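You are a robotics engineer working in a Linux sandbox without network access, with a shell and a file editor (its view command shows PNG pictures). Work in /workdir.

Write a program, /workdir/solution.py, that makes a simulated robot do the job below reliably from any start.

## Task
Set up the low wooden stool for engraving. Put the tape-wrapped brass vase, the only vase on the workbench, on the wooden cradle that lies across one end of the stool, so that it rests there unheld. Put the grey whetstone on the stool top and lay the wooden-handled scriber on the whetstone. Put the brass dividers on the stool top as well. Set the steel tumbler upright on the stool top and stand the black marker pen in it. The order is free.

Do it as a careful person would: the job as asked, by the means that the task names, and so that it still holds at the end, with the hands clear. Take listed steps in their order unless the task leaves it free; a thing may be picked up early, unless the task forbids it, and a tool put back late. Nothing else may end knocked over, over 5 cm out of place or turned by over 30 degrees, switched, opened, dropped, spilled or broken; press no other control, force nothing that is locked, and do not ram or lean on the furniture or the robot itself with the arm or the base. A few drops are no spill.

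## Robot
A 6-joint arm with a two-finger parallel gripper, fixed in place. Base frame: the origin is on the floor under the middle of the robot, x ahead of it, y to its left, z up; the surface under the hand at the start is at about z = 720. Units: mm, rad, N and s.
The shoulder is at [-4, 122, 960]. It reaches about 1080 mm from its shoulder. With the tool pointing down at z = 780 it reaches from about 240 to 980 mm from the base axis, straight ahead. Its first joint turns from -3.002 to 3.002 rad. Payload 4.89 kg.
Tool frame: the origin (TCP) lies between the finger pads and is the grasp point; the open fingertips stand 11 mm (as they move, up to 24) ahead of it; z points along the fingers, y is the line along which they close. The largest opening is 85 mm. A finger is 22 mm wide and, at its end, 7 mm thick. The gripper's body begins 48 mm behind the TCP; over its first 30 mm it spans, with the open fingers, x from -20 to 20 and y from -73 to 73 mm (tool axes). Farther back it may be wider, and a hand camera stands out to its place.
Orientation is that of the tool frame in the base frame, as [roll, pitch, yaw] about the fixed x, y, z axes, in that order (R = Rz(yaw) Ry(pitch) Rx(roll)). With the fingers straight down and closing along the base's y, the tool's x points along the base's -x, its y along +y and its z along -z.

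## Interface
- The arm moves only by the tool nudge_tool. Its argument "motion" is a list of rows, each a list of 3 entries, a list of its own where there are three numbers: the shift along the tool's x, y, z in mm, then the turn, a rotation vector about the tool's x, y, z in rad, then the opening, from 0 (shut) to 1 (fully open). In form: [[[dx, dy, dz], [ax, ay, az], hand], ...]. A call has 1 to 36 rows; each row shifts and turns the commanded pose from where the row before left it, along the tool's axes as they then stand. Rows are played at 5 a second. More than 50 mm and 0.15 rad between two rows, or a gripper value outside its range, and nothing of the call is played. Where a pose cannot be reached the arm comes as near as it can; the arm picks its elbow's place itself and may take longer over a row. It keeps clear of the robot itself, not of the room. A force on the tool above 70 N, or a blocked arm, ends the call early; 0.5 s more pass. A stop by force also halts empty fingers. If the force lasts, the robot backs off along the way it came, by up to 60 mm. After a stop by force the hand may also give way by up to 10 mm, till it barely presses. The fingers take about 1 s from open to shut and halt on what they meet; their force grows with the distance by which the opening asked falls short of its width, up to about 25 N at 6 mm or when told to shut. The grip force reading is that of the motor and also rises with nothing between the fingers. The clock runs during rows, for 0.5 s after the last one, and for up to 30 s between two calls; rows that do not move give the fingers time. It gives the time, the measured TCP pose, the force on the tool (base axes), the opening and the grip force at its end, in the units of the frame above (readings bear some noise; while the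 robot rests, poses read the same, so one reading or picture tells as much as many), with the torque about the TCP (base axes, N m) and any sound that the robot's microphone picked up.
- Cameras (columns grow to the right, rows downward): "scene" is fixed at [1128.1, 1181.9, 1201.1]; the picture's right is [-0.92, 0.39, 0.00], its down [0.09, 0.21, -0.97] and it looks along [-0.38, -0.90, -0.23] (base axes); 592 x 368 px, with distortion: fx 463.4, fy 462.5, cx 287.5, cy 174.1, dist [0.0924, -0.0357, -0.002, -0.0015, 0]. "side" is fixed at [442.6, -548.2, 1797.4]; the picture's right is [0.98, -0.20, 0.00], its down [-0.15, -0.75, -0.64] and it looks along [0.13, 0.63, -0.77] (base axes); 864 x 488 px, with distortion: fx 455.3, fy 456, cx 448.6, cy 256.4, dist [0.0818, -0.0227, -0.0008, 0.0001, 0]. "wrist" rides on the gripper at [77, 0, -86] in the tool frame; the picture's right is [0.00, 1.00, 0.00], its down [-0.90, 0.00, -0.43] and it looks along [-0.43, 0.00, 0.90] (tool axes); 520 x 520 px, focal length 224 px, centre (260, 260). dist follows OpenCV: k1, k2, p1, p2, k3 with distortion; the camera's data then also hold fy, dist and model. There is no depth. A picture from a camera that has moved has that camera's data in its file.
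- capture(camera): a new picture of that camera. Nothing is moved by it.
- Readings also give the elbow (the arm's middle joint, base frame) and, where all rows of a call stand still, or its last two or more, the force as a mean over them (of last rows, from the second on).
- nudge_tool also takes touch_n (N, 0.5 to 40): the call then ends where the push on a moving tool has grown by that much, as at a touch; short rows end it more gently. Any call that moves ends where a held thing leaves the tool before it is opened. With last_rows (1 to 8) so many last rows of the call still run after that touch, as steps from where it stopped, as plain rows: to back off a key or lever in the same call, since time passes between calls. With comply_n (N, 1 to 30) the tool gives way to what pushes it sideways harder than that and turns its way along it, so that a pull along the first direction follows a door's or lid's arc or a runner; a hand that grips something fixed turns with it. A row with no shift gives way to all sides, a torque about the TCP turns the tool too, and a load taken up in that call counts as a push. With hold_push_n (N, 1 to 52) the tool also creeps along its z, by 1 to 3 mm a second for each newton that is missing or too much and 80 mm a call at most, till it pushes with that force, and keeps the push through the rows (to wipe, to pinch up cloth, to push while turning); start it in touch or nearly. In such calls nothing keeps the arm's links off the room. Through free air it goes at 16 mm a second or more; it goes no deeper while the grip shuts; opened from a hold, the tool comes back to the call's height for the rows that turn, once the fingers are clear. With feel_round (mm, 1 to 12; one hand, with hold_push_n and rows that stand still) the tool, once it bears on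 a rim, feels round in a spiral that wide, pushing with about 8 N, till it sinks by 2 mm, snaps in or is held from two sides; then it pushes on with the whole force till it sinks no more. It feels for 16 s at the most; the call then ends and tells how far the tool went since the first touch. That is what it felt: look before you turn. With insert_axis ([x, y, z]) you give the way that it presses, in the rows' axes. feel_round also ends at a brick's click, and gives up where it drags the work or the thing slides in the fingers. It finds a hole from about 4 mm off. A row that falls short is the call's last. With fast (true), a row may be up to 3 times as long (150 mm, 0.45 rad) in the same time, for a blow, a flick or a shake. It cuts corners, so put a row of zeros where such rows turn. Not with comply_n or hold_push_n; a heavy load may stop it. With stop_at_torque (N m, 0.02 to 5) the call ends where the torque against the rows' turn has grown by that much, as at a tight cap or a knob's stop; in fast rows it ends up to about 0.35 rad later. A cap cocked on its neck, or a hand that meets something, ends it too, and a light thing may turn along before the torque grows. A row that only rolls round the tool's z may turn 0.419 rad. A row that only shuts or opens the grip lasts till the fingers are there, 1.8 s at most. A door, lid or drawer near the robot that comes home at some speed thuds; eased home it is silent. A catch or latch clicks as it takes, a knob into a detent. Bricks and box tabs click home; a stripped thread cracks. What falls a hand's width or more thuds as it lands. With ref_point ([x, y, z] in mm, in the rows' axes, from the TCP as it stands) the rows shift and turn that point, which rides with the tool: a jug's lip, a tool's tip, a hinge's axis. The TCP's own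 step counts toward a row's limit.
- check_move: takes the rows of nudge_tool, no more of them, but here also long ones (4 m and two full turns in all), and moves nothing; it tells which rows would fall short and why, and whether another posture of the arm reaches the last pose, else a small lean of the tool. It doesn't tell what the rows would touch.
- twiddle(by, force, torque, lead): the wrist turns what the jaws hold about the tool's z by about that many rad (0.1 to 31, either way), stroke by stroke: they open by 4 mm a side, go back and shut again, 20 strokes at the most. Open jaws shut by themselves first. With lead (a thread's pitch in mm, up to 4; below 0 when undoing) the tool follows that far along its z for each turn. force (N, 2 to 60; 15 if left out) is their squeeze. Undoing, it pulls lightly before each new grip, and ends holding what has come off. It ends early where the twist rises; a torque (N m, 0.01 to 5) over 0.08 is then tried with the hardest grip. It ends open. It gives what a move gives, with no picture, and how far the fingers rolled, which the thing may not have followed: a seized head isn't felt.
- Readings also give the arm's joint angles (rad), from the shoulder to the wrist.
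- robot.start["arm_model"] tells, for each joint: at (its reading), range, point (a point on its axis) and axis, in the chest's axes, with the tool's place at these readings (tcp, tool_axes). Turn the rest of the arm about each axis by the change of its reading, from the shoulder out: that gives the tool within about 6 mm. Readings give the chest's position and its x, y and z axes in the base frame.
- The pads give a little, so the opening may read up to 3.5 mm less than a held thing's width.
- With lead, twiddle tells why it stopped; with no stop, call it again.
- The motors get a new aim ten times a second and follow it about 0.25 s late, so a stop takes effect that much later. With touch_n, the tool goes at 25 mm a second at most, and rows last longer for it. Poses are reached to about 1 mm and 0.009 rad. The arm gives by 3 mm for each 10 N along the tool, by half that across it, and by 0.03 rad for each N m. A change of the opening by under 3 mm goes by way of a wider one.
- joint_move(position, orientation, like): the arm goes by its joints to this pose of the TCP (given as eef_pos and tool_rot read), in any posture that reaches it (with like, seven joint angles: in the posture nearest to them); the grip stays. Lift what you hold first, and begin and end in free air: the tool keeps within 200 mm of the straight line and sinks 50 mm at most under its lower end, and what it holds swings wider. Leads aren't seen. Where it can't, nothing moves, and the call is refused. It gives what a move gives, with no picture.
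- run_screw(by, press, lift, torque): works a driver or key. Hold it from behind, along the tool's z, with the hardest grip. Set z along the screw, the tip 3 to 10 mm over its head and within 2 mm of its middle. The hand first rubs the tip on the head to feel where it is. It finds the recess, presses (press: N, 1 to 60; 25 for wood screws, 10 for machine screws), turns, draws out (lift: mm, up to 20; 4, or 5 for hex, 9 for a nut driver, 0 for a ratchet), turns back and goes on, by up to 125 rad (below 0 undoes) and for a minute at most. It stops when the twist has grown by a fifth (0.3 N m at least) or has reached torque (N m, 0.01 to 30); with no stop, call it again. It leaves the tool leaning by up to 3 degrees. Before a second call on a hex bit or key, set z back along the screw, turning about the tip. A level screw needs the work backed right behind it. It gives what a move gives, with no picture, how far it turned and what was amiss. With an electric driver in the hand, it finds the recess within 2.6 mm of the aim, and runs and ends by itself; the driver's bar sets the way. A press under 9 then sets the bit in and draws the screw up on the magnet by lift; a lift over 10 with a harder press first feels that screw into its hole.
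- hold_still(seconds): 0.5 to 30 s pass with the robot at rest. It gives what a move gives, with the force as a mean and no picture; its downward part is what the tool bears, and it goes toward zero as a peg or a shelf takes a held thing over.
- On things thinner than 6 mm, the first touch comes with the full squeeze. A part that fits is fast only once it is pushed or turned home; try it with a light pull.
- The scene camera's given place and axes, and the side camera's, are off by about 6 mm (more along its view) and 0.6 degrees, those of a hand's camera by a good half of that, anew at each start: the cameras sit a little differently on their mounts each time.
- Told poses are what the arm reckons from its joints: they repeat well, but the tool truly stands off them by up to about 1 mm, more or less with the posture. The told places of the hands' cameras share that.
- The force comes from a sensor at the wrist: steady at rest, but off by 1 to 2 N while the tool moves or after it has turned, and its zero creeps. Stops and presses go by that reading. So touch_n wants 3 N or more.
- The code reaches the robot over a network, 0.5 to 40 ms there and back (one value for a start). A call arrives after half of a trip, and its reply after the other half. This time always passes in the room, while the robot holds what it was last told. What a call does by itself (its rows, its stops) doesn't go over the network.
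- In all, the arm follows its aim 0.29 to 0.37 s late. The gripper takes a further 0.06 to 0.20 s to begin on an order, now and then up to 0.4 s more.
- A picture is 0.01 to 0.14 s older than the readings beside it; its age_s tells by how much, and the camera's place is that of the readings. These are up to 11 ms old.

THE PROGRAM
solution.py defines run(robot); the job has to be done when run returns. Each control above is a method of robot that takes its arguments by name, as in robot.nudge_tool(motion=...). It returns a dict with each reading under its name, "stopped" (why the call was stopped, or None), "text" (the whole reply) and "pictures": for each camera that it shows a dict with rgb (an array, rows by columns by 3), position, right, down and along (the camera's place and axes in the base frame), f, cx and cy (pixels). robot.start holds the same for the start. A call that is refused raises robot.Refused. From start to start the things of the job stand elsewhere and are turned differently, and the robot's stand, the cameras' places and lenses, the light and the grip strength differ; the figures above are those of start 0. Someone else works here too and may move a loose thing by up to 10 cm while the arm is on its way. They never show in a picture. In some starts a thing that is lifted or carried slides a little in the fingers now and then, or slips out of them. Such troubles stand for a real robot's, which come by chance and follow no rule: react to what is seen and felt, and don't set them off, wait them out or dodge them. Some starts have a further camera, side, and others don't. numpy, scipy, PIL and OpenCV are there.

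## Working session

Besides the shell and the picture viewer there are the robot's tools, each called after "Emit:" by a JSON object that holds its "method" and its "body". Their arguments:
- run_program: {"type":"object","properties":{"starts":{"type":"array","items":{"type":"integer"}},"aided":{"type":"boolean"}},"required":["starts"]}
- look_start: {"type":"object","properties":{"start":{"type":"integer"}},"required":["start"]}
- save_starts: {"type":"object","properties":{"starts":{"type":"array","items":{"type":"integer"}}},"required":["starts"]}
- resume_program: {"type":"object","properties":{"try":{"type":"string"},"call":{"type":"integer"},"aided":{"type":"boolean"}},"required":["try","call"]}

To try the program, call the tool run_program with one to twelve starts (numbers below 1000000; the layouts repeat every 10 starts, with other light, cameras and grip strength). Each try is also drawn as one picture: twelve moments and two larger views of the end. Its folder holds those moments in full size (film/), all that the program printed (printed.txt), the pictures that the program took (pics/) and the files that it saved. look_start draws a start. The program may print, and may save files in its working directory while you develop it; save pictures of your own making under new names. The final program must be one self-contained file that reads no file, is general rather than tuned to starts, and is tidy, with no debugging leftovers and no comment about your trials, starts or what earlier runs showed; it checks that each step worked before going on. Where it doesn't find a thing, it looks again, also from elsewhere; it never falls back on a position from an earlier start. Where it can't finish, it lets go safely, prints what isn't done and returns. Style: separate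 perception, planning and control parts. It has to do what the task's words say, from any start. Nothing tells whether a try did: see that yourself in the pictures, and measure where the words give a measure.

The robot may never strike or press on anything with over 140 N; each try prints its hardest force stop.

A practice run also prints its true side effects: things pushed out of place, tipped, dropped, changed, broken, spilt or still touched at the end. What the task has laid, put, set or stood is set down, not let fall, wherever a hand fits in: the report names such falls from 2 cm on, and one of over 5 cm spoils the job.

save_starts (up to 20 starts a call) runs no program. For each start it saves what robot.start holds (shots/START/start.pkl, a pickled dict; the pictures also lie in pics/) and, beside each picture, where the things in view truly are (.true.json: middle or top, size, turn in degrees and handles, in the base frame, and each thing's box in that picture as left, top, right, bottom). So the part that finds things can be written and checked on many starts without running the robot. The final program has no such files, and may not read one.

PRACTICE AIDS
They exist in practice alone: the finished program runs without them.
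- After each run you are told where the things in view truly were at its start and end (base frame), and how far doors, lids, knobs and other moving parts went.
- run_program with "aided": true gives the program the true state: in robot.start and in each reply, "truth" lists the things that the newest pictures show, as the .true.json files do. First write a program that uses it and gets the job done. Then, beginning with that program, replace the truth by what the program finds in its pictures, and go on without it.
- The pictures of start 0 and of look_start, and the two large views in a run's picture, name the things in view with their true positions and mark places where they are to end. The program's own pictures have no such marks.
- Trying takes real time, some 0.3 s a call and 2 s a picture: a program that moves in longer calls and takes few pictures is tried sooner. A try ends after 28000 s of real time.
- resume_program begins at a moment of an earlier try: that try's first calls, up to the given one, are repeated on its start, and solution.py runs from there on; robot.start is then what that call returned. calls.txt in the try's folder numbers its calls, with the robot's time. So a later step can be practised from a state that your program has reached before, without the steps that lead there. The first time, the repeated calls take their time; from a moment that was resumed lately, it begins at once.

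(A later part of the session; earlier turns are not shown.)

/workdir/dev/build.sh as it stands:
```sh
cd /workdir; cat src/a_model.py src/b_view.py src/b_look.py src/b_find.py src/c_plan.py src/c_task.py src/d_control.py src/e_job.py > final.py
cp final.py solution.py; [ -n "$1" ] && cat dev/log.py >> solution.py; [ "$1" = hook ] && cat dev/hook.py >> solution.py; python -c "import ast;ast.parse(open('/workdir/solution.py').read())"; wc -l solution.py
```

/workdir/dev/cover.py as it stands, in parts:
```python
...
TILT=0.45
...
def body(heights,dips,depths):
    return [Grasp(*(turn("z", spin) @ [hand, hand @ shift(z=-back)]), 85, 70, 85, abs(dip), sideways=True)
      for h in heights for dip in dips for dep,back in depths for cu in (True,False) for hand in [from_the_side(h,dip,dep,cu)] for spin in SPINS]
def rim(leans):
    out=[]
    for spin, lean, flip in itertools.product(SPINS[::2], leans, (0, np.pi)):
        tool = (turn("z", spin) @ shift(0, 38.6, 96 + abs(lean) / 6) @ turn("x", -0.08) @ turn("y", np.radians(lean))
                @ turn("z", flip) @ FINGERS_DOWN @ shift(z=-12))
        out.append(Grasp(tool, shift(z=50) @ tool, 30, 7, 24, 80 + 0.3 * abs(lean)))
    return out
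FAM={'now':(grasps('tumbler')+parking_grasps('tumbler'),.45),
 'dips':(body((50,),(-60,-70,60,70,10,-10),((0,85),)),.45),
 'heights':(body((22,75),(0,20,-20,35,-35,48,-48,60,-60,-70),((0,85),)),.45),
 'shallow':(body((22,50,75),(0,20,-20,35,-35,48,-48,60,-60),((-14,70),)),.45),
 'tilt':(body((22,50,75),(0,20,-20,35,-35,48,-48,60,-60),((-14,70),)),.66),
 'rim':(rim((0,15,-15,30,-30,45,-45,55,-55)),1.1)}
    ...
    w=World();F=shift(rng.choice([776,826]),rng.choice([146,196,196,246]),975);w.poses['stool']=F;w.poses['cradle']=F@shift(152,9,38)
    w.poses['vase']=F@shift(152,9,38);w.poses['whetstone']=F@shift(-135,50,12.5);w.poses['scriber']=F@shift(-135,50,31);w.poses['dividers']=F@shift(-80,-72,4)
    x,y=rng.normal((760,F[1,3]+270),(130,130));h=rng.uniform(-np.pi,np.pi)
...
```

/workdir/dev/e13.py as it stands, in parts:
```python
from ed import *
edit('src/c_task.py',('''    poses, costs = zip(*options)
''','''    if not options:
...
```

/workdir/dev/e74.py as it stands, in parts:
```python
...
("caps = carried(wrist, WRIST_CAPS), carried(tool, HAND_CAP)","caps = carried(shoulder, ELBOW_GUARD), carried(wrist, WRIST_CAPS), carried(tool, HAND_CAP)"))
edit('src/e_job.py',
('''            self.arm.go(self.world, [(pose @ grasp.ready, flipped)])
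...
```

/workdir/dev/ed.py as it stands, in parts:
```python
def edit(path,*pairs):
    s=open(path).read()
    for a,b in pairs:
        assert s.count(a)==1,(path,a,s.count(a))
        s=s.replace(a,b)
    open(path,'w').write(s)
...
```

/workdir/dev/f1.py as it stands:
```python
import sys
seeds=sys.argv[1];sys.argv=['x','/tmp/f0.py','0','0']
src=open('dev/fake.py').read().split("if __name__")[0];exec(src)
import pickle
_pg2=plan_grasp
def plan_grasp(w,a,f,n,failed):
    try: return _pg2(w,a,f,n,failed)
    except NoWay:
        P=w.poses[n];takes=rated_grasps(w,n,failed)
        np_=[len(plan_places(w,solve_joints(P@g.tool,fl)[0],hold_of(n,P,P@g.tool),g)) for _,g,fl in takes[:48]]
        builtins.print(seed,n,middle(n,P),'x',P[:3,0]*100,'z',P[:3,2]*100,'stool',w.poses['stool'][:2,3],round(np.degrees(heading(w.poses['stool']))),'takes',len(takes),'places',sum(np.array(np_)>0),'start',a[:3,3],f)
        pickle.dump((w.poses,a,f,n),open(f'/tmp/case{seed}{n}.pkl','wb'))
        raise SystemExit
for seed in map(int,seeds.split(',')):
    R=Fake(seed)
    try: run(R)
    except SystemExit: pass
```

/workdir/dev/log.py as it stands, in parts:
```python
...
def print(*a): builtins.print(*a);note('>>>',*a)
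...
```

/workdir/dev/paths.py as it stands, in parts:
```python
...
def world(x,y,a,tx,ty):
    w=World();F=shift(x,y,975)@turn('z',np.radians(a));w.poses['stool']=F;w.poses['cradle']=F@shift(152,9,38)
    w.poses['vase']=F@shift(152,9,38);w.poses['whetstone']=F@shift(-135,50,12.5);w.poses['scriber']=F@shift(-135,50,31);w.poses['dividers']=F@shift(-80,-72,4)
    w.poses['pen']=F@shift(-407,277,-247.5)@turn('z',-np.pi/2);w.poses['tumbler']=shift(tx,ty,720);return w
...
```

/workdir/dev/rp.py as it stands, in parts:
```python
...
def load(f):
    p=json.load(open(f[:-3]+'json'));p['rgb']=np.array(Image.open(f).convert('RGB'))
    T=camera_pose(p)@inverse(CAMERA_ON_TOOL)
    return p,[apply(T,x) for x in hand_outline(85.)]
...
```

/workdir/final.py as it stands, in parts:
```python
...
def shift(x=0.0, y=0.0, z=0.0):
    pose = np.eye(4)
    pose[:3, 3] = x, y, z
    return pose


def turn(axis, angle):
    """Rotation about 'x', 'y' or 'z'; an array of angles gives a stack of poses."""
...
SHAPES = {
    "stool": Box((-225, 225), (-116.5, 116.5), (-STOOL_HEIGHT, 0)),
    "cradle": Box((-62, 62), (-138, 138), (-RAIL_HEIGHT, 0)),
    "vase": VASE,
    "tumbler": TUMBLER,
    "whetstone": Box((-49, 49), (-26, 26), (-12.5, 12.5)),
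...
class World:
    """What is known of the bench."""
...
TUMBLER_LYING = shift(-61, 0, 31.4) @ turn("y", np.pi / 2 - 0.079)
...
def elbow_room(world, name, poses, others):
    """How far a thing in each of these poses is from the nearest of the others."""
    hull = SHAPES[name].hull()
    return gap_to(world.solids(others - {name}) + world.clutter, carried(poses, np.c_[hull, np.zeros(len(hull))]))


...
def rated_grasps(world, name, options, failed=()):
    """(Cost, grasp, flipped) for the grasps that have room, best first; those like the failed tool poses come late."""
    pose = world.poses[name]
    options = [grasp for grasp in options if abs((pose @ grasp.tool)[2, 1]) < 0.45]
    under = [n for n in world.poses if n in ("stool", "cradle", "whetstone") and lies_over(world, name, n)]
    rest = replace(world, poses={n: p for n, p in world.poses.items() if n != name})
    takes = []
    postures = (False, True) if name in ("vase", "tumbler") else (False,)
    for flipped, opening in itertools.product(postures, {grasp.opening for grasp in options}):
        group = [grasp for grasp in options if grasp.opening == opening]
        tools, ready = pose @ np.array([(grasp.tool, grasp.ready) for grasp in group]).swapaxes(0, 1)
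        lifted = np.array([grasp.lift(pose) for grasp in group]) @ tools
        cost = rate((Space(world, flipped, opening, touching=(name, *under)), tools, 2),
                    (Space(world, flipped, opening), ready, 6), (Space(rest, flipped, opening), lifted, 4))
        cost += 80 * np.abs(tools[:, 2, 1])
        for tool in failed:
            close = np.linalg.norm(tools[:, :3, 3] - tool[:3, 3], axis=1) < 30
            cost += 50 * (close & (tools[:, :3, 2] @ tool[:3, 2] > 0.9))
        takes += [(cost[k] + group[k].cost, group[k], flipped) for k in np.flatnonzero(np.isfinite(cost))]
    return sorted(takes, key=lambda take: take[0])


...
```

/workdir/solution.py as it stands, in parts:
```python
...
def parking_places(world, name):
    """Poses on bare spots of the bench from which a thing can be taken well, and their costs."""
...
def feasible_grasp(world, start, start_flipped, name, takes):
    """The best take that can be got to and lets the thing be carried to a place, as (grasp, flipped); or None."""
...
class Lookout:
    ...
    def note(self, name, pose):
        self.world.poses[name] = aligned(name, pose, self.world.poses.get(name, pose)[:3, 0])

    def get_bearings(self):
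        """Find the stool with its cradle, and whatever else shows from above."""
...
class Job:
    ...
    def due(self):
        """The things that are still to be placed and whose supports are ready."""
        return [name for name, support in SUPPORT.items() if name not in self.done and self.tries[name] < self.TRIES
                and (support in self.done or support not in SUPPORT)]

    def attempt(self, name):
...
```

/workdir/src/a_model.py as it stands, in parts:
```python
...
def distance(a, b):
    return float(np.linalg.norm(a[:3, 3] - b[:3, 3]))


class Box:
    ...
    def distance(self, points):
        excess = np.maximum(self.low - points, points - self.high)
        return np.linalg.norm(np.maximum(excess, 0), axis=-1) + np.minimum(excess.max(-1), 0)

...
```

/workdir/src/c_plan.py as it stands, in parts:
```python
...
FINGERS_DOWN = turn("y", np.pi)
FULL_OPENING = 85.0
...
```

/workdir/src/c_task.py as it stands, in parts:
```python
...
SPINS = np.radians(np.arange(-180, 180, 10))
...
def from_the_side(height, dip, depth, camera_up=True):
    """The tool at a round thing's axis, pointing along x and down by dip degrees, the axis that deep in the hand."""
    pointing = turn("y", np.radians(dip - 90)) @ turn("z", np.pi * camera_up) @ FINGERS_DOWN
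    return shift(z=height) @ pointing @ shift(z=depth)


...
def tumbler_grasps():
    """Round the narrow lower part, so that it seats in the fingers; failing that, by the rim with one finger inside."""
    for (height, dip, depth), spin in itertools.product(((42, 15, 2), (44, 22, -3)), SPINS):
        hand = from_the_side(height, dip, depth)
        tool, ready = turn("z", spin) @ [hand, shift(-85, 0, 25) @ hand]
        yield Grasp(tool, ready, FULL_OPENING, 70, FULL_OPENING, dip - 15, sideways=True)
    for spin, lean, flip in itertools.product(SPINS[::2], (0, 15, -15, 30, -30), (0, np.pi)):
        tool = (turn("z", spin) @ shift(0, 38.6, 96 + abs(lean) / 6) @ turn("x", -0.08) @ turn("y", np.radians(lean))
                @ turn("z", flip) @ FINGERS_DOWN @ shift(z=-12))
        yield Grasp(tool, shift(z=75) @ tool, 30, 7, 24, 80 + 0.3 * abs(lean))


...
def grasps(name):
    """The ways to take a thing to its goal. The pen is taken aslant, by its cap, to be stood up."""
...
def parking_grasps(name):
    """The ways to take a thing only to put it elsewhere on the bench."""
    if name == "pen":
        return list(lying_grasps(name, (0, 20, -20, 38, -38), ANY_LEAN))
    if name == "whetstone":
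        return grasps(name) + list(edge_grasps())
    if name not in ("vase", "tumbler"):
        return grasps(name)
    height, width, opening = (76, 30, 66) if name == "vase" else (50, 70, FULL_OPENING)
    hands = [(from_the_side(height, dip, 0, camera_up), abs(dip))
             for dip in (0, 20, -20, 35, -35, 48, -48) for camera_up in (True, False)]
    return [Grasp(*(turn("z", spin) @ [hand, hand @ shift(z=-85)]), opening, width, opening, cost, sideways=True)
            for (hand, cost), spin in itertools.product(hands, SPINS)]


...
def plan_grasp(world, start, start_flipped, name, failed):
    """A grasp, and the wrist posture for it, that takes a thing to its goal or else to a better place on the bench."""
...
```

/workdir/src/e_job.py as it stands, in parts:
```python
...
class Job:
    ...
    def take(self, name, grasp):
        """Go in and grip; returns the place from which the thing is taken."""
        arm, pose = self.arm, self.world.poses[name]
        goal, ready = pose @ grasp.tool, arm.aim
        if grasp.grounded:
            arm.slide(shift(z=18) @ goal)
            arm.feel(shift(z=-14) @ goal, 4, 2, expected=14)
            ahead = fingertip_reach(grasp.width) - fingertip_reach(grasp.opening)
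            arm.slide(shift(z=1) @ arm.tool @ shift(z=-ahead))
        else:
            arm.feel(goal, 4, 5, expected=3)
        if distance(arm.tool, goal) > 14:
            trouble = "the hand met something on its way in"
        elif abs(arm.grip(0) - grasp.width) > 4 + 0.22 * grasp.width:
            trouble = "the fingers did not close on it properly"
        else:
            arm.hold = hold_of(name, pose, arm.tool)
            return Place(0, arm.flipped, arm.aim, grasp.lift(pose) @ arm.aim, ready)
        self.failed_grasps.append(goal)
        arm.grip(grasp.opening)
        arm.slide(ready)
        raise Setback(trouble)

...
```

View /tmp/paths.png

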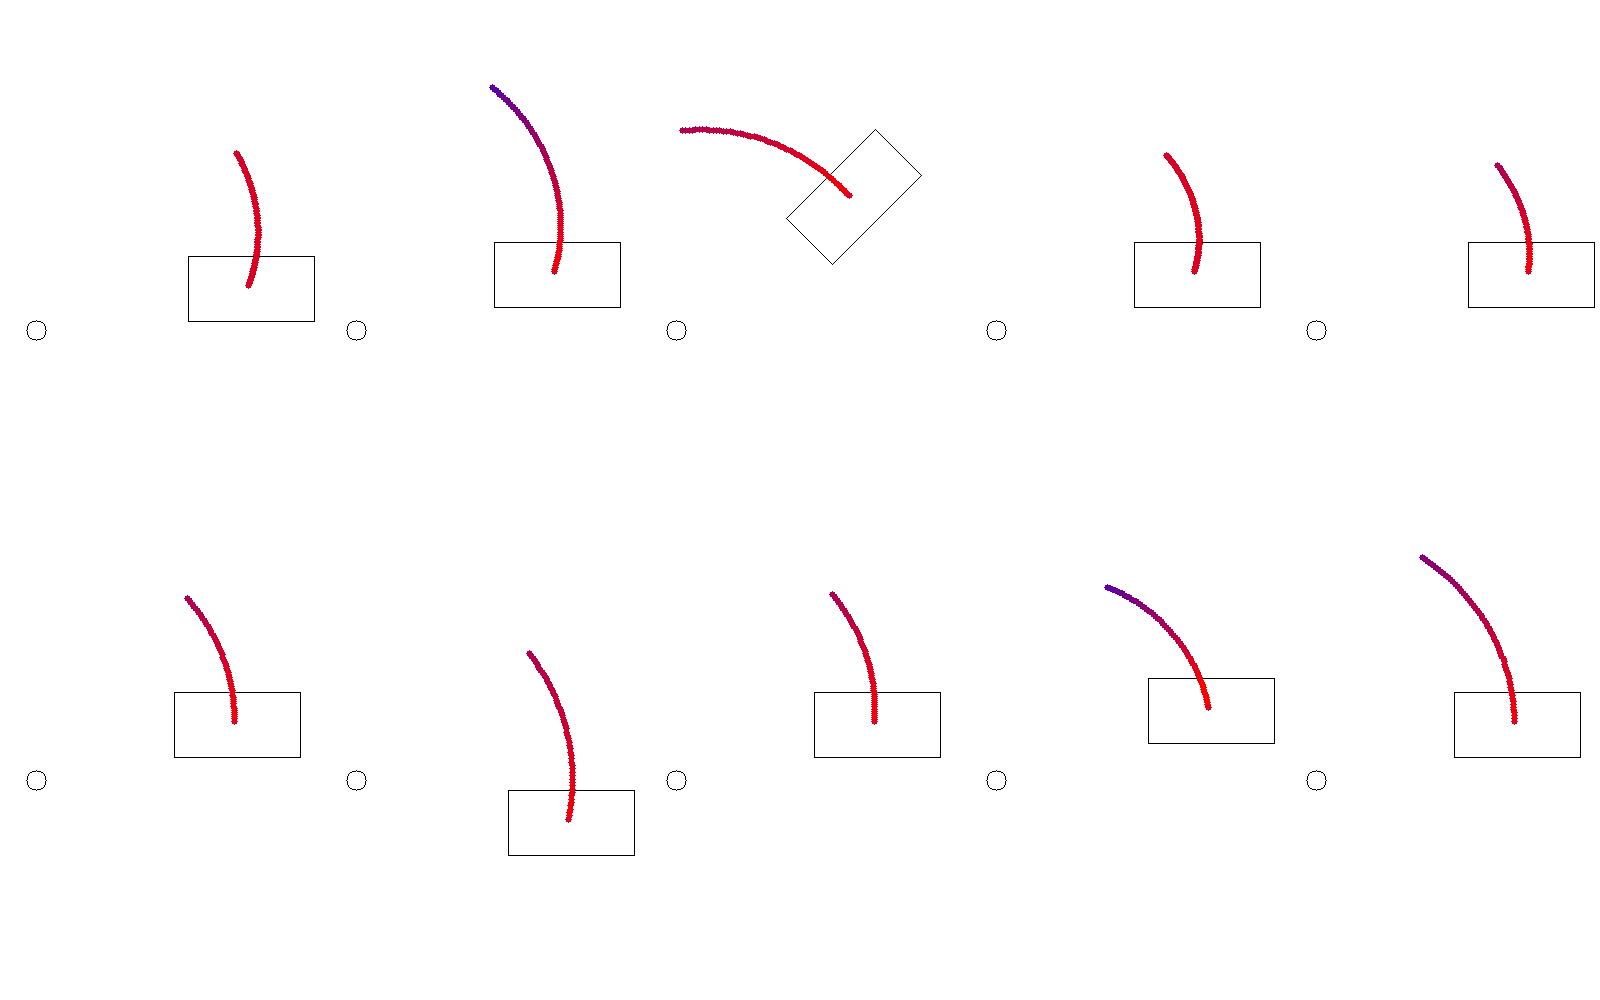

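```bash
cd /workdir && export OMP_NUM_THREADS=1 OPENBLAS_NUM_THREADS=1 && cat > dev/cover2.py <<'EOF'
import sys,time,pickle
src=open('dev/cover.py').read();exec(src[:src.index('rng=np')])
mode=sys.argv[2]
if mode=='now': G,TILT=FAM['now']
else: G,TILT=body((22,50,75),(0,20,-20,35,-35,48,-48,60,-60),((-8,75),))+rim((0,15,-15,30,-30,45,-45,55,-55)),.6
GT=np.array([g.tool for g in G])
w=World();F=shift(801,196,975);w.poses['stool']=F;w.poses['cradle']=F@shift(152,9,38)
w.poses['vase']=F@shift(152,9,38);w.poses['whetstone']=F@shift(-135,50,12.5);w.poses['scriber']=F@shift(-135,50,31);w.poses['dividers']=F@shift(-80,-72,4)
xs=range(260,1061,80);M={}
print('    ',*[f'{x:4d}' for x in xs])
for y in range(900,150,-70):
    row=[]
    for x in xs:
        r=[]
        for h in np.arange(6)*np.pi/3+(x+y)*.013:
            P=shift(x,y,720)@turn('z',h)@TUMBLER_LYING
            if elbow_room(w,'tumbler',P[None],set(SHAPES))[0]<3: continue
            w.poses['tumbler']=P;T=P@GT;g=[G[k] for k in np.flatnonzero((T[:,2,2]<0.05)&(np.abs(T[:,2,1])<TILT))]
            r.append(bool(rated_grasps(w,'tumbler',g[::7]) or rated_grasps(w,'tumbler',g)))
        M[x,y]=np.mean(r) if r else np.nan;row.append(M[x,y])
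    print(f'{y:4d}',*[f'{v:4.1f}' for v in row],flush=True)
pickle.dump(M,open(f'tmp/map_{mode}.pkl','wb'))
EOF
(python dev/cover2.py final.py now > /tmp/m_now.txt &  python dev/cover2.py final.py wide > /tmp/m_wide.txt; wait); cat /tmp/m_now.txt /tmp/m_wide.txt
```

```text
      260  340  420  500  580  660  740  820  900  980 1060
 900  1.0  1.0  1.0  1.0  0.7  0.3  0.0  0.0  0.0  0.0  0.0
 830  1.0  1.0  1.0  1.0  1.0  0.5  0.2  0.0  0.0  0.0  0.0
 760  1.0  1.0  1.0  1.0  1.0  1.0  0.7  0.2  0.0  0.0  0.0
 690  1.0  1.0  1.0  1.0  1.0  1.0  1.0  0.5  0.0  0.0  0.0
 620  1.0  1.0  1.0  1.0  1.0  1.0  1.0  0.5  0.2  0.0  0.0
 550  1.0  1.0  1.0  1.0  1.0  1.0  1.0  0.5  0.2  0.0  0.0
 480  1.0  1.0  1.0  1.0  1.0  1.0  0.8  0.3  0.2  0.0  0.0
 410  1.0  1.0  1.0  1.0  1.0  0.8  0.5  0.2  0.0  0.0  0.0
 340  1.0  1.0  1.0  1.0  1.0  1.0  0.2  0.0  0.0  nan  0.0
 270  1.0  1.0  1.0  1.0  nan  nan  0.0  0.0  0.0  nan  0.0
 200  1.0  1.0  1.0  1.0  nan  nan  0.2  0.2  0.0  nan  0.0
      260  340  420  500  580  660  740  820  900  980 1060
 900  1.0  1.0  1.0  1.0  0.7  0.7  0.0  0.0  0.0  0.0  0.0
 830  1.0  1.0  1.0  1.0  1.0  1.0  0.7  0.0  0.0  0.0  0.0
 760  1.0  1.0  1.0  1.0  1.0  1.0  1.0  0.3  0.0  0.0  0.0
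 690  1.0  1.0  1.0  1.0  1.0  1.0  1.0  0.8  0.5  0.0  0.0
 620  1.0  1.0  1.0  1.0  1.0  1.0  1.0  1.0  0.3  0.0  0.0
 550  1.0  1.0  1.0  1.0  1.0  1.0  1.0  1.0  0.3  0.0  0.0
 480  1.0  1.0  1.0  1.0  1.0  1.0  1.0  0.7  0.3  0.0  0.0
 410  1.0  1.0  1.0  1.0  1.0  1.0  1.0  0.3  0.0  0.0  0.0
 340  1.0  1.0  1.0  1.0  1.0  1.0  0.5  0.0  0.0  nan  0.0
 270  1.0  1.0  1.0  1.0  nan  nan  0.0  0.0  0.0  nan  0.0
 200  1.0  1.0  1.0  1.0  nan  nan  0.3  0.5  0.0  nan  0.0
```

```bash
cd /workdir && export OMP_NUM_THREADS=1 OPENBLAS_NUM_THREADS=1 && cat > dev/e80.py <<'EOF'
from ed import *
edit('src/c_task.py',
('''    height, width, opening = (76, 30, 66) if name == "vase" else (50, 70, FULL_OPENING)
    hands = [(from_the_side(height, dip, 0, camera_up), abs(dip))
             for dip in (0, 20, -20, 35, -35, 48, -48) for camera_up in (True, False)]
''','''    width, opening = (30, 66) if name == "vase" else (70, FULL_OPENING)
    holds = [(76, 0, 0)] if name == "vase" else [(50, 0, 0), (22, -7, 60), (72, -7, 70)]  # height, depth, cost
    hands = [(from_the_side(height, dip, depth, camera_up), cost + abs(dip)) for height, depth, cost in holds
             for dip in (0, 20, -20, 35, -35, 48, -48, 60, -60) for camera_up in (True, False)]
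'''),
('''itertools.product(SPINS[::2], (0, 15, -15, 30, -30), (0, np.pi)):
        tool = (turn("z", spin) @ shift(0, 38.6''','''itertools.product(SPINS[::2], (0, 15, -15, 30, -30), (0, np.pi)):
        tool = (turn("z", spin) @ shift(0, 38.6'''))
edit('src/e_job.py',
('''        if distance(arm.tool, goal) > 14:
''','''        if distance(arm.tool, goal) > (14 if grasp.grounded or grasp.sideways else 6):
'''))
EOF
PYTHONPATH=dev python dev/e80.py && cat src/a_model.py src/b_view.py src/b_look.py src/b_find.py src/c_plan.py src/c_task.py src/d_control.py src/e_job.py > /tmp/f1.py
cat > dev/cover3.py <<'EOF'
import sys,time,pickle
exec(open(sys.argv[1]).read())
np.set_printoptions(precision=2,suppress=True,linewidth=200)
rng=np.random.default_rng(1);res=[]
while len(res)<int(sys.argv[2]):
    w=World();F=shift(rng.choice([776,826]),rng.choice([146,196,196,246]),975);w.poses['stool']=F;w.poses['cradle']=F@shift(152,9,38)
    w.poses['vase']=F@shift(152,9,38);w.poses['whetstone']=F@shift(-135,50,12.5);w.poses['scriber']=F@shift(-135,50,31);w.poses['dividers']=F@shift(-80,-72,4)
    w.poses['pen']=F@shift(-407,277,-247.5)@turn('z',-np.pi/2)
    w.spots=[np.array(x,float) for x in ((420,-100),(340,400),(366,127),(620,640))]+[w.poses['pen'][:2,3]]
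    x,y=rng.normal((760,F[1,3]+270),(90,130));h=rng.uniform(-np.pi,np.pi)
    P=shift(x,y,720)@turn('z',h)@TUMBLER_LYING
    if elbow_room(w,'tumbler',P[None],set(SHAPES))[0]<3: continue
    w.poses['tumbler']=P;t=time.time()
    n=len(rated_grasps(w,'tumbler',grasps('tumbler')+parking_grasps('tumbler')))
    try: g,f=plan_grasp(w,shift(550,520,1050)@FINGERS_DOWN,False,'tumbler',[]);r=f'ok cost {g.cost:.0f} park {bool(g.parking)} tilt {(P@g.tool)[2,1]:.2f}'
    except NoWay as e: r='NO'
    res.append(r!='NO');print(len(res),round(x),round(y),'rel',round(y-F[1,3]),'h',round(np.degrees(h)),'n',n,r,f'{time.time()-t:.0f}s',flush=True)
print(np.mean(res))
EOF
(timeout 560 python dev/cover3.py dev/cand_039.py 50 > /tmp/c_old.txt &  timeout 560 python dev/cover3.py /tmp/f1.py 50 > /tmp/c_new.txt; wait); paste /tmp/c_old.txt <(cut -d' ' -f8- /tmp/c_new.txt); tail -1 /tmp/c_new.txt
```

```text
1 834 509 rel 313 h 162 n 9 ok cost 89 park False tilt 0.33 3s	n 9 ok cost 89 park False tilt 0.33 3s
2 800 396 rel 200 h -33 n 0 NO 0s	n 2 ok cost 108 park True tilt -0.34 8s
3 786 470 rel 274 h 14 n 1 ok cost 35 park True tilt 0.17 8s	n 11 ok cost 35 park True tilt 0.17 18s
4 745 403 rel 207 h -17 n 2 ok cost 35 park True tilt 0.34 12s	n 26 ok cost 35 park True tilt 0.34 22s
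5 734 314 rel 168 h -86 n 0 NO 0s	n 8 ok cost 95 park True tilt -0.00 17s
6 735 684 rel 438 h 173 n 10 ok cost 89 park False tilt 0.01 3s	n 12 ok cost 89 park False tilt 0.01 3s
7 590 493 rel 247 h -80 n 23 ok cost 7 park False tilt -0.34 2s	n 62 ok cost 7 park False tilt -0.34 3s
8 780 691 rel 545 h 44 n 11 ok cost 20 park True tilt 0.00 18s	n 38 ok cost 20 park True tilt 0.00 17s
9 944 600 rel 354 h -166 n 0 NO 0s	n 0 NO 0s
10 612 488 rel 292 h 51 n 20 ok cost 20 park True tilt 0.00 21s	n 87 ok cost 20 park True tilt 0.00 18s
11 699 507 rel 261 h 122 n 3 ok cost 89 park False tilt 0.01 3s	n 5 ok cost 89 park False tilt 0.01 3s
12 769 471 rel 275 h -127 n 0 NO 0s	n 2 ok cost 60 park True tilt -0.34 10s
13 840 558 rel 312 h -111 n 0 NO 0s	n 0 NO 1s
14 715 630 rel 384 h 128 n 9 ok cost 7 park False tilt 0.17 1s	n 21 ok cost 7 park False tilt 0.17 1s
15 758 354 rel 108 h -81 n 0 NO 0s	n 0 NO 1s
16 785 288 rel 142 h 121 n 7 NO 11s	n 7 NO 12s
17 718 497 rel 301 h 110 n 4 ok cost 7 park False tilt -0.17 2s	n 14 ok cost 7 park False tilt -0.17 2s
18 783 675 rel 429 h 142 n 4 ok cost 89 park False tilt -0.35 3s	n 6 ok cost 89 park False tilt -0.35 2s
19 828 499 rel 303 h 62 n 0 NO 0s	n 0 NO 1s
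20 627 502 rel 256 h 58 n 2 ok cost 35 park True tilt -0.34 10s	n 14 ok cost 90 park True tilt -0.17 21s
21 777 204 rel 58 h 119 n 0 NO 0s	n 0 NO 1s
22 821 333 rel 187 h -45 n 0 NO 0s	n 8 ok cost 95 park True tilt -0.34 16s
23 802 580 rel 384 h -37 n 10 ok cost 20 park True tilt 0.17 19s	n 38 ok cost 20 park True tilt 0.17 21s
24 737 553 rel 407 h -142 n 16 ok cost 7 park False tilt 0.00 2s	n 30 ok cost 7 park False tilt 0.00 2s
25 763 281 rel 85 h 55 n 0 NO 0s	n 0 NO 1s
26 838 450 rel 254 h 112 n 0 NO 0s	n 0 NO 1s
27 794 352 rel 156 h 179 n 0 NO 0s	n 0 NO 1s
28 750 326 rel 180 h -87 n 0 NO 0s	n 7 ok cost 95 park True tilt -0.00 17s
29 837 520 rel 274 h -45 n 0 NO 0s	n 10 ok cost 95 park True tilt 0.17 23s
30 802 332 rel 136 h 31 n 0 NO 0s	n 0 NO 1s
31 714 421 rel 225 h 170 n 14 ok cost 89 park False tilt -0.01 3s	n 14 ok cost 89 park False tilt -0.01 3s
32 785 493 rel 247 h 35 n 0 NO 0s	n 0 NO 1s
33 674 517 rel 271 h -152 n 6 ok cost 89 park False tilt -0.01 2s	n 9 ok cost 89 park False tilt -0.01 3s
34 891 459 rel 263 h 2 n 0 NO 0s	n 0 NO 1s
35 722 486 rel 240 h 9 n 2 ok cost 35 park True tilt 0.34 9s	n 15 ok cost 35 park True tilt 0.34 20s
36 656 524 rel 378 h -74 n 25 ok cost 0 park False tilt 0.17 1s	n 74 ok cost 0 park False tilt 0.17 2s
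37 679 465 rel 219 h -97 n 2 ok cost 35 park True tilt -0.34 12s	n 10 ok cost 35 park True tilt -0.34 25s
38 774 238 rel -8 h 45 n 0 NO 0s	n 0 NO 1s
39 739 384 rel 188 h -38 n 2 ok cost 35 park True tilt 0.34 10s	n 23 ok cost 35 park True tilt 0.34 22s
40 820 772 rel 526 h 93 n 0 NO 0s	n 0 NO 0s
41 749 457 rel 261 h -43 n 12 ok cost 20 park True tilt -0.17 19s	n 46 ok cost 20 park True tilt -0.17 21s
42 776 249 rel 53 h 170 n 0 NO 0s	n 0 NO 1s
43 654 549 rel 353 h -105 n 16 ok cost 7 park False tilt -0.34 2s	n 44 ok cost 7 park False tilt -0.34 2s
44 775 395 rel 149 h 180 n 0 NO 0s	n 0 NO 1s
45 839 318 rel 122 h 110 n 0 NO 0s	n 0 NO 1s
46 620 488 rel 292 h -170 n 32 ok cost 7 park False tilt -0.34 3s	n 64 ok cost 7 park False tilt -0.34 3s
47 847 114 rel -82 h -134 n 14 ok cost 84 park False tilt 0.01 6s	n 14 ok cost 84 park False tilt 0.01 6s
48 860 438 rel 292 h 105 n 0 NO 0s	n 2 ok cost 90 park True tilt 0.17 12s
49 925 729 rel 533 h 37 n 0 NO 0s	n 0 NO 0s
50 699 463 rel 267 h -153 n 4 ok cost 89 park False tilt -0.01 2s	n 7 ok cost 89 park False tilt -0.01 3s
0.5	0.64
0.64
```

```bash
cd /workdir && cat dev/hook3.py | head -40; grep -n "slipped" -B3 -A12 runs/024_start41/out.txt | cut -c1-150 | head -50; grep -n "" runs/024_start41/calls.txt | sed -n 85,125p | cut -d: -f2- | tr '\n' ';'; echo; cat runs/037_start110/printed.txt runs/032_start62/printed.txt runs/033_start76/printed.txt
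```

```text
# practice only: lay the tumbler down at various places and take pictures of it
def _collect(self):
    w,arm,L=self.world,self.arm,self.lookout
    rng=np.random.default_rng(int(arm.state['pictures']['wrist']['rgb'].sum()))
    L.get_bearings();self.check('tumbler');CASES=[]
    def choose():
        S=w.poses['stool'];out=[]
        while len(out)<6:
            u=rng.uniform()
            x,y,z=((rng.uniform(-270,130),rng.uniform(190,350),724) if u<.72 else (rng.uniform(-380,-300),rng.uniform(-150,300),722) if u<.86 else (rng.uniform(-130,-20),rng.uniform(-40,-10),975))
            P=shift(*(S@shift(x,y))[:2,3],z)@turn('z',rng.uniform(-np.pi,np.pi))@TUMBLER_LYING
            if elbow_room(w,'tumbler',P[None],set(SHAPES)-({'stool'} if z>900 else set()))[0]>25: out.append(P)
        return np.array([P@l for P in out for l in LEEWAY['tumbler']]),np.repeat(np.arange(6)*300.,36)
    for case in range(4):
        try:
            CTX[0]='tumbler';plan=None
            for _ in range(3):
                parking=choose()
                takes=[(c,replace(g,parking=parking),f) for c,g,f in rated_grasps(w,'tumbler',parking_grasps('tumbler'))]
                plan=feasible_grasp(w,arm.aim,arm.flipped,'tumbler',takes)
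                if plan: break
            if not plan: note('no plan');break
            g,fl=plan;arm.order=g.opening;arm.go(w,[(w.poses['tumbler']@g.ready,fl)])
            o=self.take('tumbler',g);arm.slide(o.above,0.3);arm.hold=replace(arm.hold,upright=False);self.deliver('tumbler',g)
        except Setback as e:
            print('case',case,e)
            if arm.hold: arm.let_go(85)
            self.back_off()
        try:
            arm.robot.hold_still(seconds=6)
            c=TRUTH['tumbler'][0] if 'tumbler' not in w.poses else middle('tumbler',w.poses['tumbler'])
            a=len(LOG);L.look_at(c+(*rng.normal(0,70,2),0),350,'tumbler',[]);b=len(LOG);L.survey();d=len(LOG)
            c=TRUTH['tumbler'][0]
            if c[2]<700: break
            v=L.look_at(c,240,'tumbler',[]);c=TRUTH['tumbler'][0]
            F=Finder(w,'tumbler',v);t=TRUTH['tumbler'][2];look=LOOKS['tumbler'][0 if t<45 else 1 if t<135 else 2]
            st=np.array([(c[0],c[1],c[2]-(36.2 if 45<t<135 else 61),h) for h in headings(120)])
            P=stand_poses(look,st[F.match(look,st).argmax()]);w.poses['tumbler']=P
70-    grasp cost 0 open 85.0 z [ 0.5  0.8 -0.3] q [ 0.9  1.   1.2  0.4 -1.4 -0. ] 16s
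71-    feel False off [-0.2 -0.1 -1.3] F [0.3, 0.1, 0.3] w 84.8
72-    grip 0 -> 66.8 at [544.5 866.6 760.2]
73:    play raised it slipped out of the fingers [ 767.   525.2 1045.8] w 0.0
74:    go raised it slipped out of the fingers [ 767.   525.2 1045.8] w 0.0
75:>>> tumbler: it slipped out of the fingers
76-    feel False off [-1.4  2.5 -1.2] F [-0.3, -0.7, 0.2] w 40.0
77-== tumbler try 2 t303 real 631
78-    go 0 [ 710.1  480.3 1027.2] z [ 0.2  0.2 -0.9]  t312 9s
79-      !! truth moved tumbler [543. 864. 781.] [721. 478. 759.] tilt 84
80-    find tumbler pic40 n2 r325 score 0.29 [721.5 477.5 758.7] up 0.1 err [ 0.5 -0.5 -0.3] tilt 84 3s
81-    find tumbler pic42 n2 r168 score 0.31 [722.3 476.4 758.7] up 0.1 err [ 1.3 -1.6 -0.3] tilt 84 2s
82-    go 0 [709.1 528.6 830.3] z [ 0.2 -0.5 -0.9]  t336 11s
83-    track tumbler pic43 n1 near 0.39 far 0.39 [721.3 476.7 756.2] up 0.1 err [ 0.3 -1.3 -2.8] tilt 84
84-    grasp cost 20 open 85.0 z [ 0.2 -0.5 -0.9] q [ 0.7  1.2  0.6  1.6  2.1 -0.5] 19s
85-    feel False off [0.7 0.5 0.4] F [-0.1, -0.2, 0.5] w 85.2
86-    grip 0 -> 68.8 at [725.7 487.7 758.6]
87-    go 0 [407.7 373.9 826.5] z [ 0.  -0.5 -0.8]  t349 5s
85 206.6 s nudge_tool;86 206.6 s capture;87 211.0 s nudge_tool;88 211.0 s capture;89 219.8 s nudge_tool;90 219.8 s capture;91 223.3 s nudge_tool;92 223.3 s capture;93 232.3 s nudge_tool;94 232.4 s capture;95 234.7 s nudge_tool;96 237.8 s nudge_tool;97 239.1 s nudge_tool;98 241.0 s nudge_tool;99 242.8 s nudge_tool;100 250.1 s nudge_tool;101 250.1 s capture;102 252.4 s nudge_tool;103 256.0 s nudge_tool;104 257.6 s nudge_tool;105 259.4 s nudge_tool;106 261.1 s nudge_tool;107 261.1 s capture;108 263.2 s nudge_tool;109 263.2 s capture;110 270.7 s nudge_tool;111 270.7 s capture;112 273.0 s nudge_tool;113 273.0 s capture;114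 281.6 s nudge_tool;115 283.3 s joint_move;116 286.7 s nudge_tool;117 286.7 s capture;118 291.4 s nudge_tool;119 293.2 s nudge_tool;120 295.0 s nudge_tool;121 301.3 s nudge_tool;122 302.7 s nudge_tool;123 305.2 s nudge_tool;124 306.9 s joint_move;125 311.5 s nudge_tool;
tumbler: it slipped out of the fingers
The stool is set up.
dividers: the fingers did not close on it properly
tumbler: it slipped out of the fingers
The stool is set up.
whetstone: it slipped out of the fingers
whetstone: it slipped out of the fingers
tumbler: it slipped out of the fingers
tumbler: the tumbler was not found
tumbler: the tumbler was not found
tumbler: the tumbler was not found
tumbler: the tumbler was not found
tumbler: the tumbler was not found
tumbler: the tumbler was not found
tumbler: the tumbler was not found
Not done: the tumbler is not on the stool; the pen is not in the tumbler
```

```bash
cd /workdir && export OMP_NUM_THREADS=1 OPENBLAS_NUM_THREADS=1 && sed 's/itertools.product(SPINS\[::2\], (0, 15, -15, 30, -30), (0, np.pi))/itertools.product(SPINS[::2], (0, 15, -15, 30, -30, 45, -45), (0, np.pi))/' /tmp/f1.py > /tmp/f2.py && cmp /tmp/f1.py /tmp/f2.py; sed 's/options if abs((pose @ grasp.tool)\[2, 1\]) < 0.45\]/options if abs((pose @ grasp.tool)[2, 1]) < 0.45 or grasp.width == 7]/' /tmp/f2.py > /tmp/f3.py; cmp /tmp/f2.py /tmp/f3.py; (timeout 570 python dev/cover3.py /tmp/f2.py 50 > /tmp/c_2.txt &  timeout 570 python dev/cover3.py /tmp/f3.py 50 > /tmp/c_3.txt; wait); paste /tmp/c_new.txt <(cut -d' ' -f8- /tmp/c_2.txt) <(cut -d' ' -f8- /tmp/c_3.txt) | grep NO; tail -qn1 /tmp/c_2.txt /tmp/c_3.txt
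```

```text
/tmp/f1.py /tmp/f2.py differ: byte 54513, line 1091
/tmp/f2.py /tmp/f3.py differ: byte 62427, line 1239
9 944 600 rel 354 h -166 n 0 NO 0s	n 0 NO 0s	n 0 NO 1s
13 840 558 rel 312 h -111 n 0 NO 1s	n 0 NO 1s	n 0 NO 1s
15 758 354 rel 108 h -81 n 0 NO 1s	n 0 NO 1s	n 0 NO 1s
16 785 288 rel 142 h 121 n 7 NO 12s	n 9 NO 13s	n 25 ok cost 94 park False tilt 0.63 15s
19 828 499 rel 303 h 62 n 0 NO 1s	n 0 NO 1s	n 0 NO 0s
21 777 204 rel 58 h 119 n 0 NO 1s	n 0 NO 1s	n 0 NO 1s
25 763 281 rel 85 h 55 n 0 NO 1s	n 0 NO 1s	n 0 NO 1s
26 838 450 rel 254 h 112 n 0 NO 1s	n 2 NO 4s	n 3 ok cost 94 park False tilt 0.85 4s
27 794 352 rel 156 h 179 n 0 NO 1s	n 0 NO 1s	n 0 NO 1s
30 802 332 rel 136 h 31 n 0 NO 1s	n 0 NO 1s	n 0 NO 1s
32 785 493 rel 247 h 35 n 0 NO 1s	n 0 NO 1s	n 0 NO 1s
34 891 459 rel 263 h 2 n 0 NO 1s	n 0 NO 1s	n 0 NO 0s
38 774 238 rel -8 h 45 n 0 NO 1s	n 0 NO 1s	n 0 NO 1s
40 820 772 rel 526 h 93 n 0 NO 0s	n 0 NO 0s	n 0 NO 0s
42 776 249 rel 53 h 170 n 0 NO 1s	n 0 NO 1s	n 0 NO 1s
44 775 395 rel 149 h 180 n 0 NO 1s	n 0 NO 1s	n 0 NO 1s
45 839 318 rel 122 h 110 n 0 NO 1s	n 0 NO 1s	n 0 NO 0s
49 925 729 rel 533 h 37 n 0 NO 0s	n 0 NO 1s	n 0 NO 0s
0.64
0.68
```

```bash
cd /workdir && cat > dev/hook4.py <<'EOF'


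# practice only: take a lying tumbler by one of the outlying holds
_pgs,_gs=parking_grasps,grasps
USED=[0]
def parking_grasps(name):
    g=_pgs(name)
    if name=='tumbler' and not USED[0]: g=[x for x in g if abs((x.tool@shift(z=7))[2,3]-HOLD)<1 and abs(x.cost-(60 if HOLD==22 else 70))>=MINDIP]
    return g
def plan_grasp(world,start,start_flipped,name,failed,_pg=plan_grasp):
    if name=='tumbler' and not USED[0]:
        parking=parking_places(world,name)
        takes=[(c,replace(g,parking=parking),f) for c,g,f in rated_grasps(world,name,parking_grasps(name),failed)]
        plan=feasible_grasp(world,start,start_flipped,name,takes);note('forced',len(takes),plan and plan[0].cost)
        if plan: return plan
    return _pg(world,start,start_flipped,name,failed)
_take2=Job.take
def take(self,name,g): USED[0]=1;return _take2(self,name,g)
Job.take=take
def _only(self):
    self.lookout.get_bearings();self.done={'vase','whetstone','scriber','dividers'}
    self.world.spots+=[np.array(x,float) for x in ((402,364),(543,864))]
    while 'tumbler' in self.due(): self.attempt('tumbler')
Job.run=_only
EOF
bash dev/build.sh log && cat dev/hook4.py >> solution.py && echo "HOLD,MINDIP=22,35" >> solution.py
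```

```text
1912 solution.py
```

Emit:
{"method": "resume_program", "body": {"try": "024_start41", "call": 125, "aided": true}}

```text
start 41: the program ran to its end; ended at 490 s after 66 calls; force stops 0; side effects: tumbler tipped; picture: runs/043_start41/film.png
truly, at the start (base frame, mm): tape-wrapped brass vase middle [417.0, 120.0, 856.0], turned -22.0 degrees; wooden vase cradle middle [949.0, 208.0, 994.0], turned 90.0 degrees; whetstone middle [402.0, 364.0, 732.0], turned -93.0 degrees; stool top top [710.0, 196.0, 975.0], turned 90.0 degrees; engraving scriber middle [803.0, 262.0, 980.0], turned -170.0 degrees; brass dividers middle [276.0, 237.0, 724.0], turned 3.0 degrees; steel tumbler middle [543.0, 864.0, 781.0], turned -92.0 degrees; marker pen middle [369.0, 473.0, 728.0], turned -180.0 degrees
truly, at the end (base frame, mm): tape-wrapped brass vase middle [930.0, 204.0, 1149.0], turned -91.0 degrees; wooden vase cradle middle [949.0, 208.0, 994.0], turned 90.0 degrees; whetstone middle [637.0, 250.0, 987.0], turned -89.0 degrees; stool top top [710.0, 196.0, 975.0], turned 90.0 degrees; engraving scriber middle [635.0, 248.0, 1005.0], turned -179.0 degrees; brass dividers middle [693.0, 129.0, 979.0], turned 1.0 degrees; steel tumbler middle [721.0, 478.0, 759.0], turned 170.0 degrees; marker pen middle [369.0, 473.0, 728.0], turned -180.0 degrees; white wrapper strip middle [827.0, 529.0, 720.0], its own corners [[847.0, 531.0, 720.0], [845.0, 538.0, 720.0], [806.0, 527.0, 720.0], [808.0, 520.0, 720.0]], 100% lying open; low work stool middle [780.0, 196.0, 853.0], turned 90.0 degrees; black rag middle [946.0, 582.0, 724.0], its own corners [[1002.0, 556.0, 721.0], [966.0, 643.0, 722.0], [913.0, 633.0, 721.0], [913.0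, 515.0, 725.0]], 100% lying open; green wrapper scrap middle [990.0, 637.0, 720.0], its own corners [[1001.0, 625.0, 720.0], [992.0, 654.0, 720.0], [978.0, 650.0, 720.0], [988.0, 621.0, 720.0]], 100% lying open; dividers leg middle [659.0, 124.0, 979.0], turned to -0.0 degrees (shut 0.0, open 70.0); marker cap middle [369.0, 434.0, 728.0], turned 180.0 degrees; sliding cradle bar middle [977.0, 206.0, 994.0], slid to 0.0 (shut 0.0, open 35.0); fennel sachet strip middle [1066.0, 588.0, 722.0], turned 97.0 degrees
truly, parts that move: foot end cradle nut turns from 0 (shut) to 10080 (open) degrees: 0 at the start, 0 to 0 on the way, -0 at the end; sliding cradle bar slides from 0 (shut) to 35 (open) mm: -0 at the start, -0 to -0 on the way, 0 at the end; dividers leg turns from 0 (shut) to 70 (open) degrees: 0 at the start, 0 to 0 on the way, -0 at the end
tumbler: no way to take the tumbler
tumbler: no way to take the tumbler
tumbler: no way to take the tumbler
tumbler: no way to take the tumbler
tumbler: no way to take the tumbler
tumbler: no way to take the tumbler
tumbler: no way to take the tumbler
tumbler: no way to take the tumbler
Not done: the tumbler is not on the stool; the pen is not in the tumbler
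```

```bash
cd /workdir; cut -c1-200 runs/043_start41/out.txt | head -40; sed -n 78,120p runs/024_start41/out.txt | cut -c1-170
```

```text
    find stool pic10 n11 r1050 score 0.39 [772.5 200.5 980. ] up 1.0 err [-3.5  4.5  5. ] tilt None 3s
    find cradle pic10 n11 r230 score 0.31 [ 922.8  231.9 1020.5] up 1.0 err [-5.2 25.9  7.5] tilt 0 BAD 19s
    find vase pic10 n11 r1050 score 0.31 [ 923.   206.4 1159. ] up 1.0 err [-7.   2.4 10. ] tilt 0 BAD 24s
    find tumbler pic10 n11 r1050 score 0.30 [715.3 478.3 761.2] up 0.1 err [-5.7  0.3  2.2] tilt 84 109s
    find whetstone pic10 n11 r1050 score 0.58 [629.5 249.5 997.5] up 1.0 err [-7.5 -0.5 10.5] tilt 0 BAD 10s
    find scriber pic10 n11 r1050 score 0.48 [ 628.6  247.8 1018.5] up 1.0 err [-6.4 -0.2 13.5] tilt 2 BAD 38s
    find dividers pic10 n11 r1050 score 0.40 [687.4 130.9 989. ] up 1.0 err [-5.6  1.9 10. ] tilt 0 BAD 16s
    find pen pic10 n11 r1050 score 0.33 [362.7 466.6 732.5] up 1.0 err [-6.3 -6.4  4.5] tilt 89 28s
== tumbler try 1 t339 real 663
    go 0 [732.1 490.7 912.4] z [ 0.  0. -1.]  t372 21s
    find tumbler pic12 n2 r168 score 0.26 [721.6 478.3 761.2] up 0.1 err [0.6 0.3 2.2] tilt 84 7s
    find tumbler pic12 n1 r168 score 0.31 [724.9 482.3 758.7] up 0.1 err [ 3.9  4.3 -0.3] tilt 84 1s
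    go 0 [680.2 519.6 899.8] z [ 0.4 -0.4 -0.8]  t389 8s
    find tumbler pic14 n2 r168 score 0.34 [720.9 476.3 761.2] up 0.1 err [-0.1 -1.7  2.2] tilt 84 2s
forced 0 None
>>> tumbler: no way to take the tumbler
    feel False off [ 0.   0.2 -0.1] F [0.0, 0.1, -0.1] w 85.2
== tumbler try 2 t402 real 727
    find tumbler pic16 n2 r168 score 0.43 [721.6 476.6 761.2] up 0.1 err [ 0.6 -1.4  2.2] tilt 84 2s
forced 0 None
>>> tumbler: no way to take the tumbler
    feel False off [-0.1  0.1 -0.2] F [-0.1, -0.1, 0.3] w 85.2
== tumbler try 3 t415 real 747
    find tumbler pic18 n2 r168 score 0.38 [720.8 476.9 761.2] up 0.1 err [-0.2 -1.1  2.2] tilt 84 2s
forced 0 None
>>> tumbler: no way to take the tumbler
    feel False off [-0.6 -0.1  0.2] F [0.6, 0.2, -0.3] w 85.2
== tumbler try 4 t428 real 766
    find tumbler pic20 n2 r168 score 0.38 [720.3 476.8 761.2] up 0.1 err [-0.7 -1.2  2.2] tilt 84 2s
forced 0 None
>>> tumbler: no way to take the tumbler
    feel False off [ 0.1 -0.1  0. ] F [0.1, 0.0, 0.4] w 85.2
== tumbler try 5 t439 real 784
    find tumbler pic22 n2 r168 score 0.34 [723.4 476.5 761.2] up 0.1 err [ 2.4 -1.5  2.2] tilt 84 3s
forced 0 None
>>> tumbler: no way to take the tumbler
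    feel False off [-0.4  0.3 -0.2] F [0.2, -0.3, 0.4] w 85.2
== tumbler try 6 t451 real 807
    find tumbler pic24 n2 r168 score 0.36 [722.4 476.4 761.2] up 0.1 err [ 1.4 -1.6  2.2] tilt 84 3s
forced 0 None
    go 0 [ 710.1  480.3 1027.2] z [ 0.2  0.2 -0.9]  t312 9s
      !! truth moved tumbler [543. 864. 781.] [721. 478. 759.] tilt 84
    find tumbler pic40 n2 r325 score 0.29 [721.5 477.5 758.7] up 0.1 err [ 0.5 -0.5 -0.3] tilt 84 3s
    find tumbler pic42 n2 r168 score 0.31 [722.3 476.4 758.7] up 0.1 err [ 1.3 -1.6 -0.3] tilt 84 2s
    go 0 [709.1 528.6 830.3] z [ 0.2 -0.5 -0.9]  t336 11s
    track tumbler pic43 n1 near 0.39 far 0.39 [721.3 476.7 756.2] up 0.1 err [ 0.3 -1.3 -2.8] tilt 84
    grasp cost 20 open 85.0 z [ 0.2 -0.5 -0.9] q [ 0.7  1.2  0.6  1.6  2.1 -0.5] 19s
    feel False off [0.7 0.5 0.4] F [-0.1, -0.2, 0.5] w 85.2
    grip 0 -> 68.8 at [725.7 487.7 758.6]
    go 0 [407.7 373.9 826.5] z [ 0.  -0.5 -0.8]  t349 5s
    feel False off [ 0.4 -0.1  0.4] F [-0.3, -0.5, -0.3] w 68.8
    feel True off [ 0.7 -0.5 14.9] F [-0.2, 0.1, -1.4] w 68.8
    grip 85.0 -> 85.2 at [408.3 373.9 758.8]
>>> tumbler: put down elsewhere, to be taken anew
== tumbler try 3 t358 real 708
      !! truth moved tumbler [721. 478. 759.] [377. 383. 756.] tilt 86
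    find tumbler pic45 n2 r168 score 0.37 [376.7 382.9 756.2] up 0.1 err [-0.3 -0.1  0.2] tilt 86 2s
    track tumbler pic46 n1 near 0.45 far 0.45 [377.5 383.1 756.2] up 0.1 err [0.5 0.1 0.2] tilt 86
    grasp cost 7 open 85.0 z [ 0.2  0.2 -1. ] q [ 0.6  0.2  2.3  2.8  1.5 -0.3] 9s
    feel False off [0.7 0.7 0.2] F [0.6, 0.3, 0.0] w 85.2
    grip 0 -> 68.4 at [387.5 396.  758.2]
    go 0 [ 759.1  210.5 1089.1] z [ 0.5  0.8 -0.4]  t392 23s
    in hand off [-0.2  0.4 -0.1] tilt 1 w 68.4
    track whetstone pic47 n1 near 0.00 far 0.02 None
    track scriber pic47 n1 near 0.00 far 0.00 None
    track dividers pic47 n1 near 0.00 far 0.06 None
    feel False off [ 0.1 -0.4  0.1] F [0.4, 0.0, -1.3] w 68.4
    feel True off [ 0.2  0.5 12.8] F [0.1, 0.6, 0.4] w 68.4
    grip 85.0 -> 85.2 at [ 760.6  211.9 1020. ]
    find tumbler pic49 n2 r168 score 0.41 [ 763.5  214.9 1036. ] up 1.0 err [ 1.5 -0.1  0. ] tilt 0 6s
== pen try 1 t408 real 788
    find pen pic51 n2 r168 score 0.57 [369.4 468.9 727.5] up 1.0 err [ 0.4 -4.1 -0.5] tilt 89 1s
    track pen pic52 n1 near 0.61 far 0.61 [369.7 469.4 727.5] up 1.0 err [ 0.7 -3.6 -0.5] tilt 89
    grasp cost 2.8000000000000003 open 42 z [ 0.   0.6 -0.8] q [0.4 0.4 2.4 3.2 1.  2.1] 7s
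    feel True off [ 0.6  1.5 11.7] F [0.4, -0.1, 0.5] w 42.4
    grip 0 -> 17.6 at [366.9 417.9 746.5]
    go 0 [ 755.   214.6 1226.4] z [ 0.7 -0.  -0.7]  t443 17s
    in hand off [0.9 0.2 4. ] tilt 8 w 17.6
    track tumbler pic53 n1 near 0.37 far 0.37 [ 761.5  215.  1038.5] up 1.0 err [-0.5 -0.   2.5] tilt 0
    feel False off [ 0.1  1.1 -0.9] F [-0.2, 0.2, 0.1] w 17.6
    feel True off [ 0.1  0.9 10.8] F [0.1, 0.1, 0.4] w 17.6
    grip 32 -> 32.0 at [ 756.3  216.1 1090.2]
    track vase pic55 n2 near 0.38 far 0.38 [ 929.2  204.  1151.5] up 1.0 err [-0.8  0.   2.5] tilt 0
```

```bash
cd /workdir && cp dev/cand_039.py solution.py && export OMP_NUM_THREADS=1 OPENBLAS_NUM_THREADS=1 && cat > dev/x41.py <<'EOF'
import sys,pickle
exec(open(sys.argv[1]).read())
np.set_printoptions(precision=2,suppress=True,linewidth=200)
w=World();w.poses=pickle.load(open('runs/043_start41/log2.pkl','rb'))[3];P=w.poses['tumbler'];print(P[:3,2],P[:3,3])
for c,g,f in rated_grasps(w,'tumbler',parking_grasps('tumbler')):
    T=P@g.tool;print(round(c),g.cost,round((g.tool@shift(z=7))[2,3]),T[:3,2],round(T[2,1],2),f)
EOF
python dev/x41.py final.py
```

```text
[-0.28 -0.96  0.08] [737.58 535.19 756.4 ]
53 20 52 [ 0.19 -0.48 -0.85] -0.34 False
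56 20 52 [ 0.19 -0.48 -0.85] 0.34 False
97 60 22 [ 0.31 -0.17 -0.94] -0.34 False
100 60 22 [ 0.31 -0.17 -0.94] 0.34 False
106 90 72 [ 0.04 -0.44 -0.9 ] -0.17 False
109 90 72 [ 0.04 -0.44 -0.9 ] 0.17 False
110 80 22 [ 0.19 -0.48 -0.85] -0.34 False
113 80 22 [ 0.19 -0.48 -0.85] 0.34 False
119 90 72 [ 0.19 -0.48 -0.85] -0.34 False
122 90 72 [ 0.19 -0.48 -0.85] 0.34 False
```

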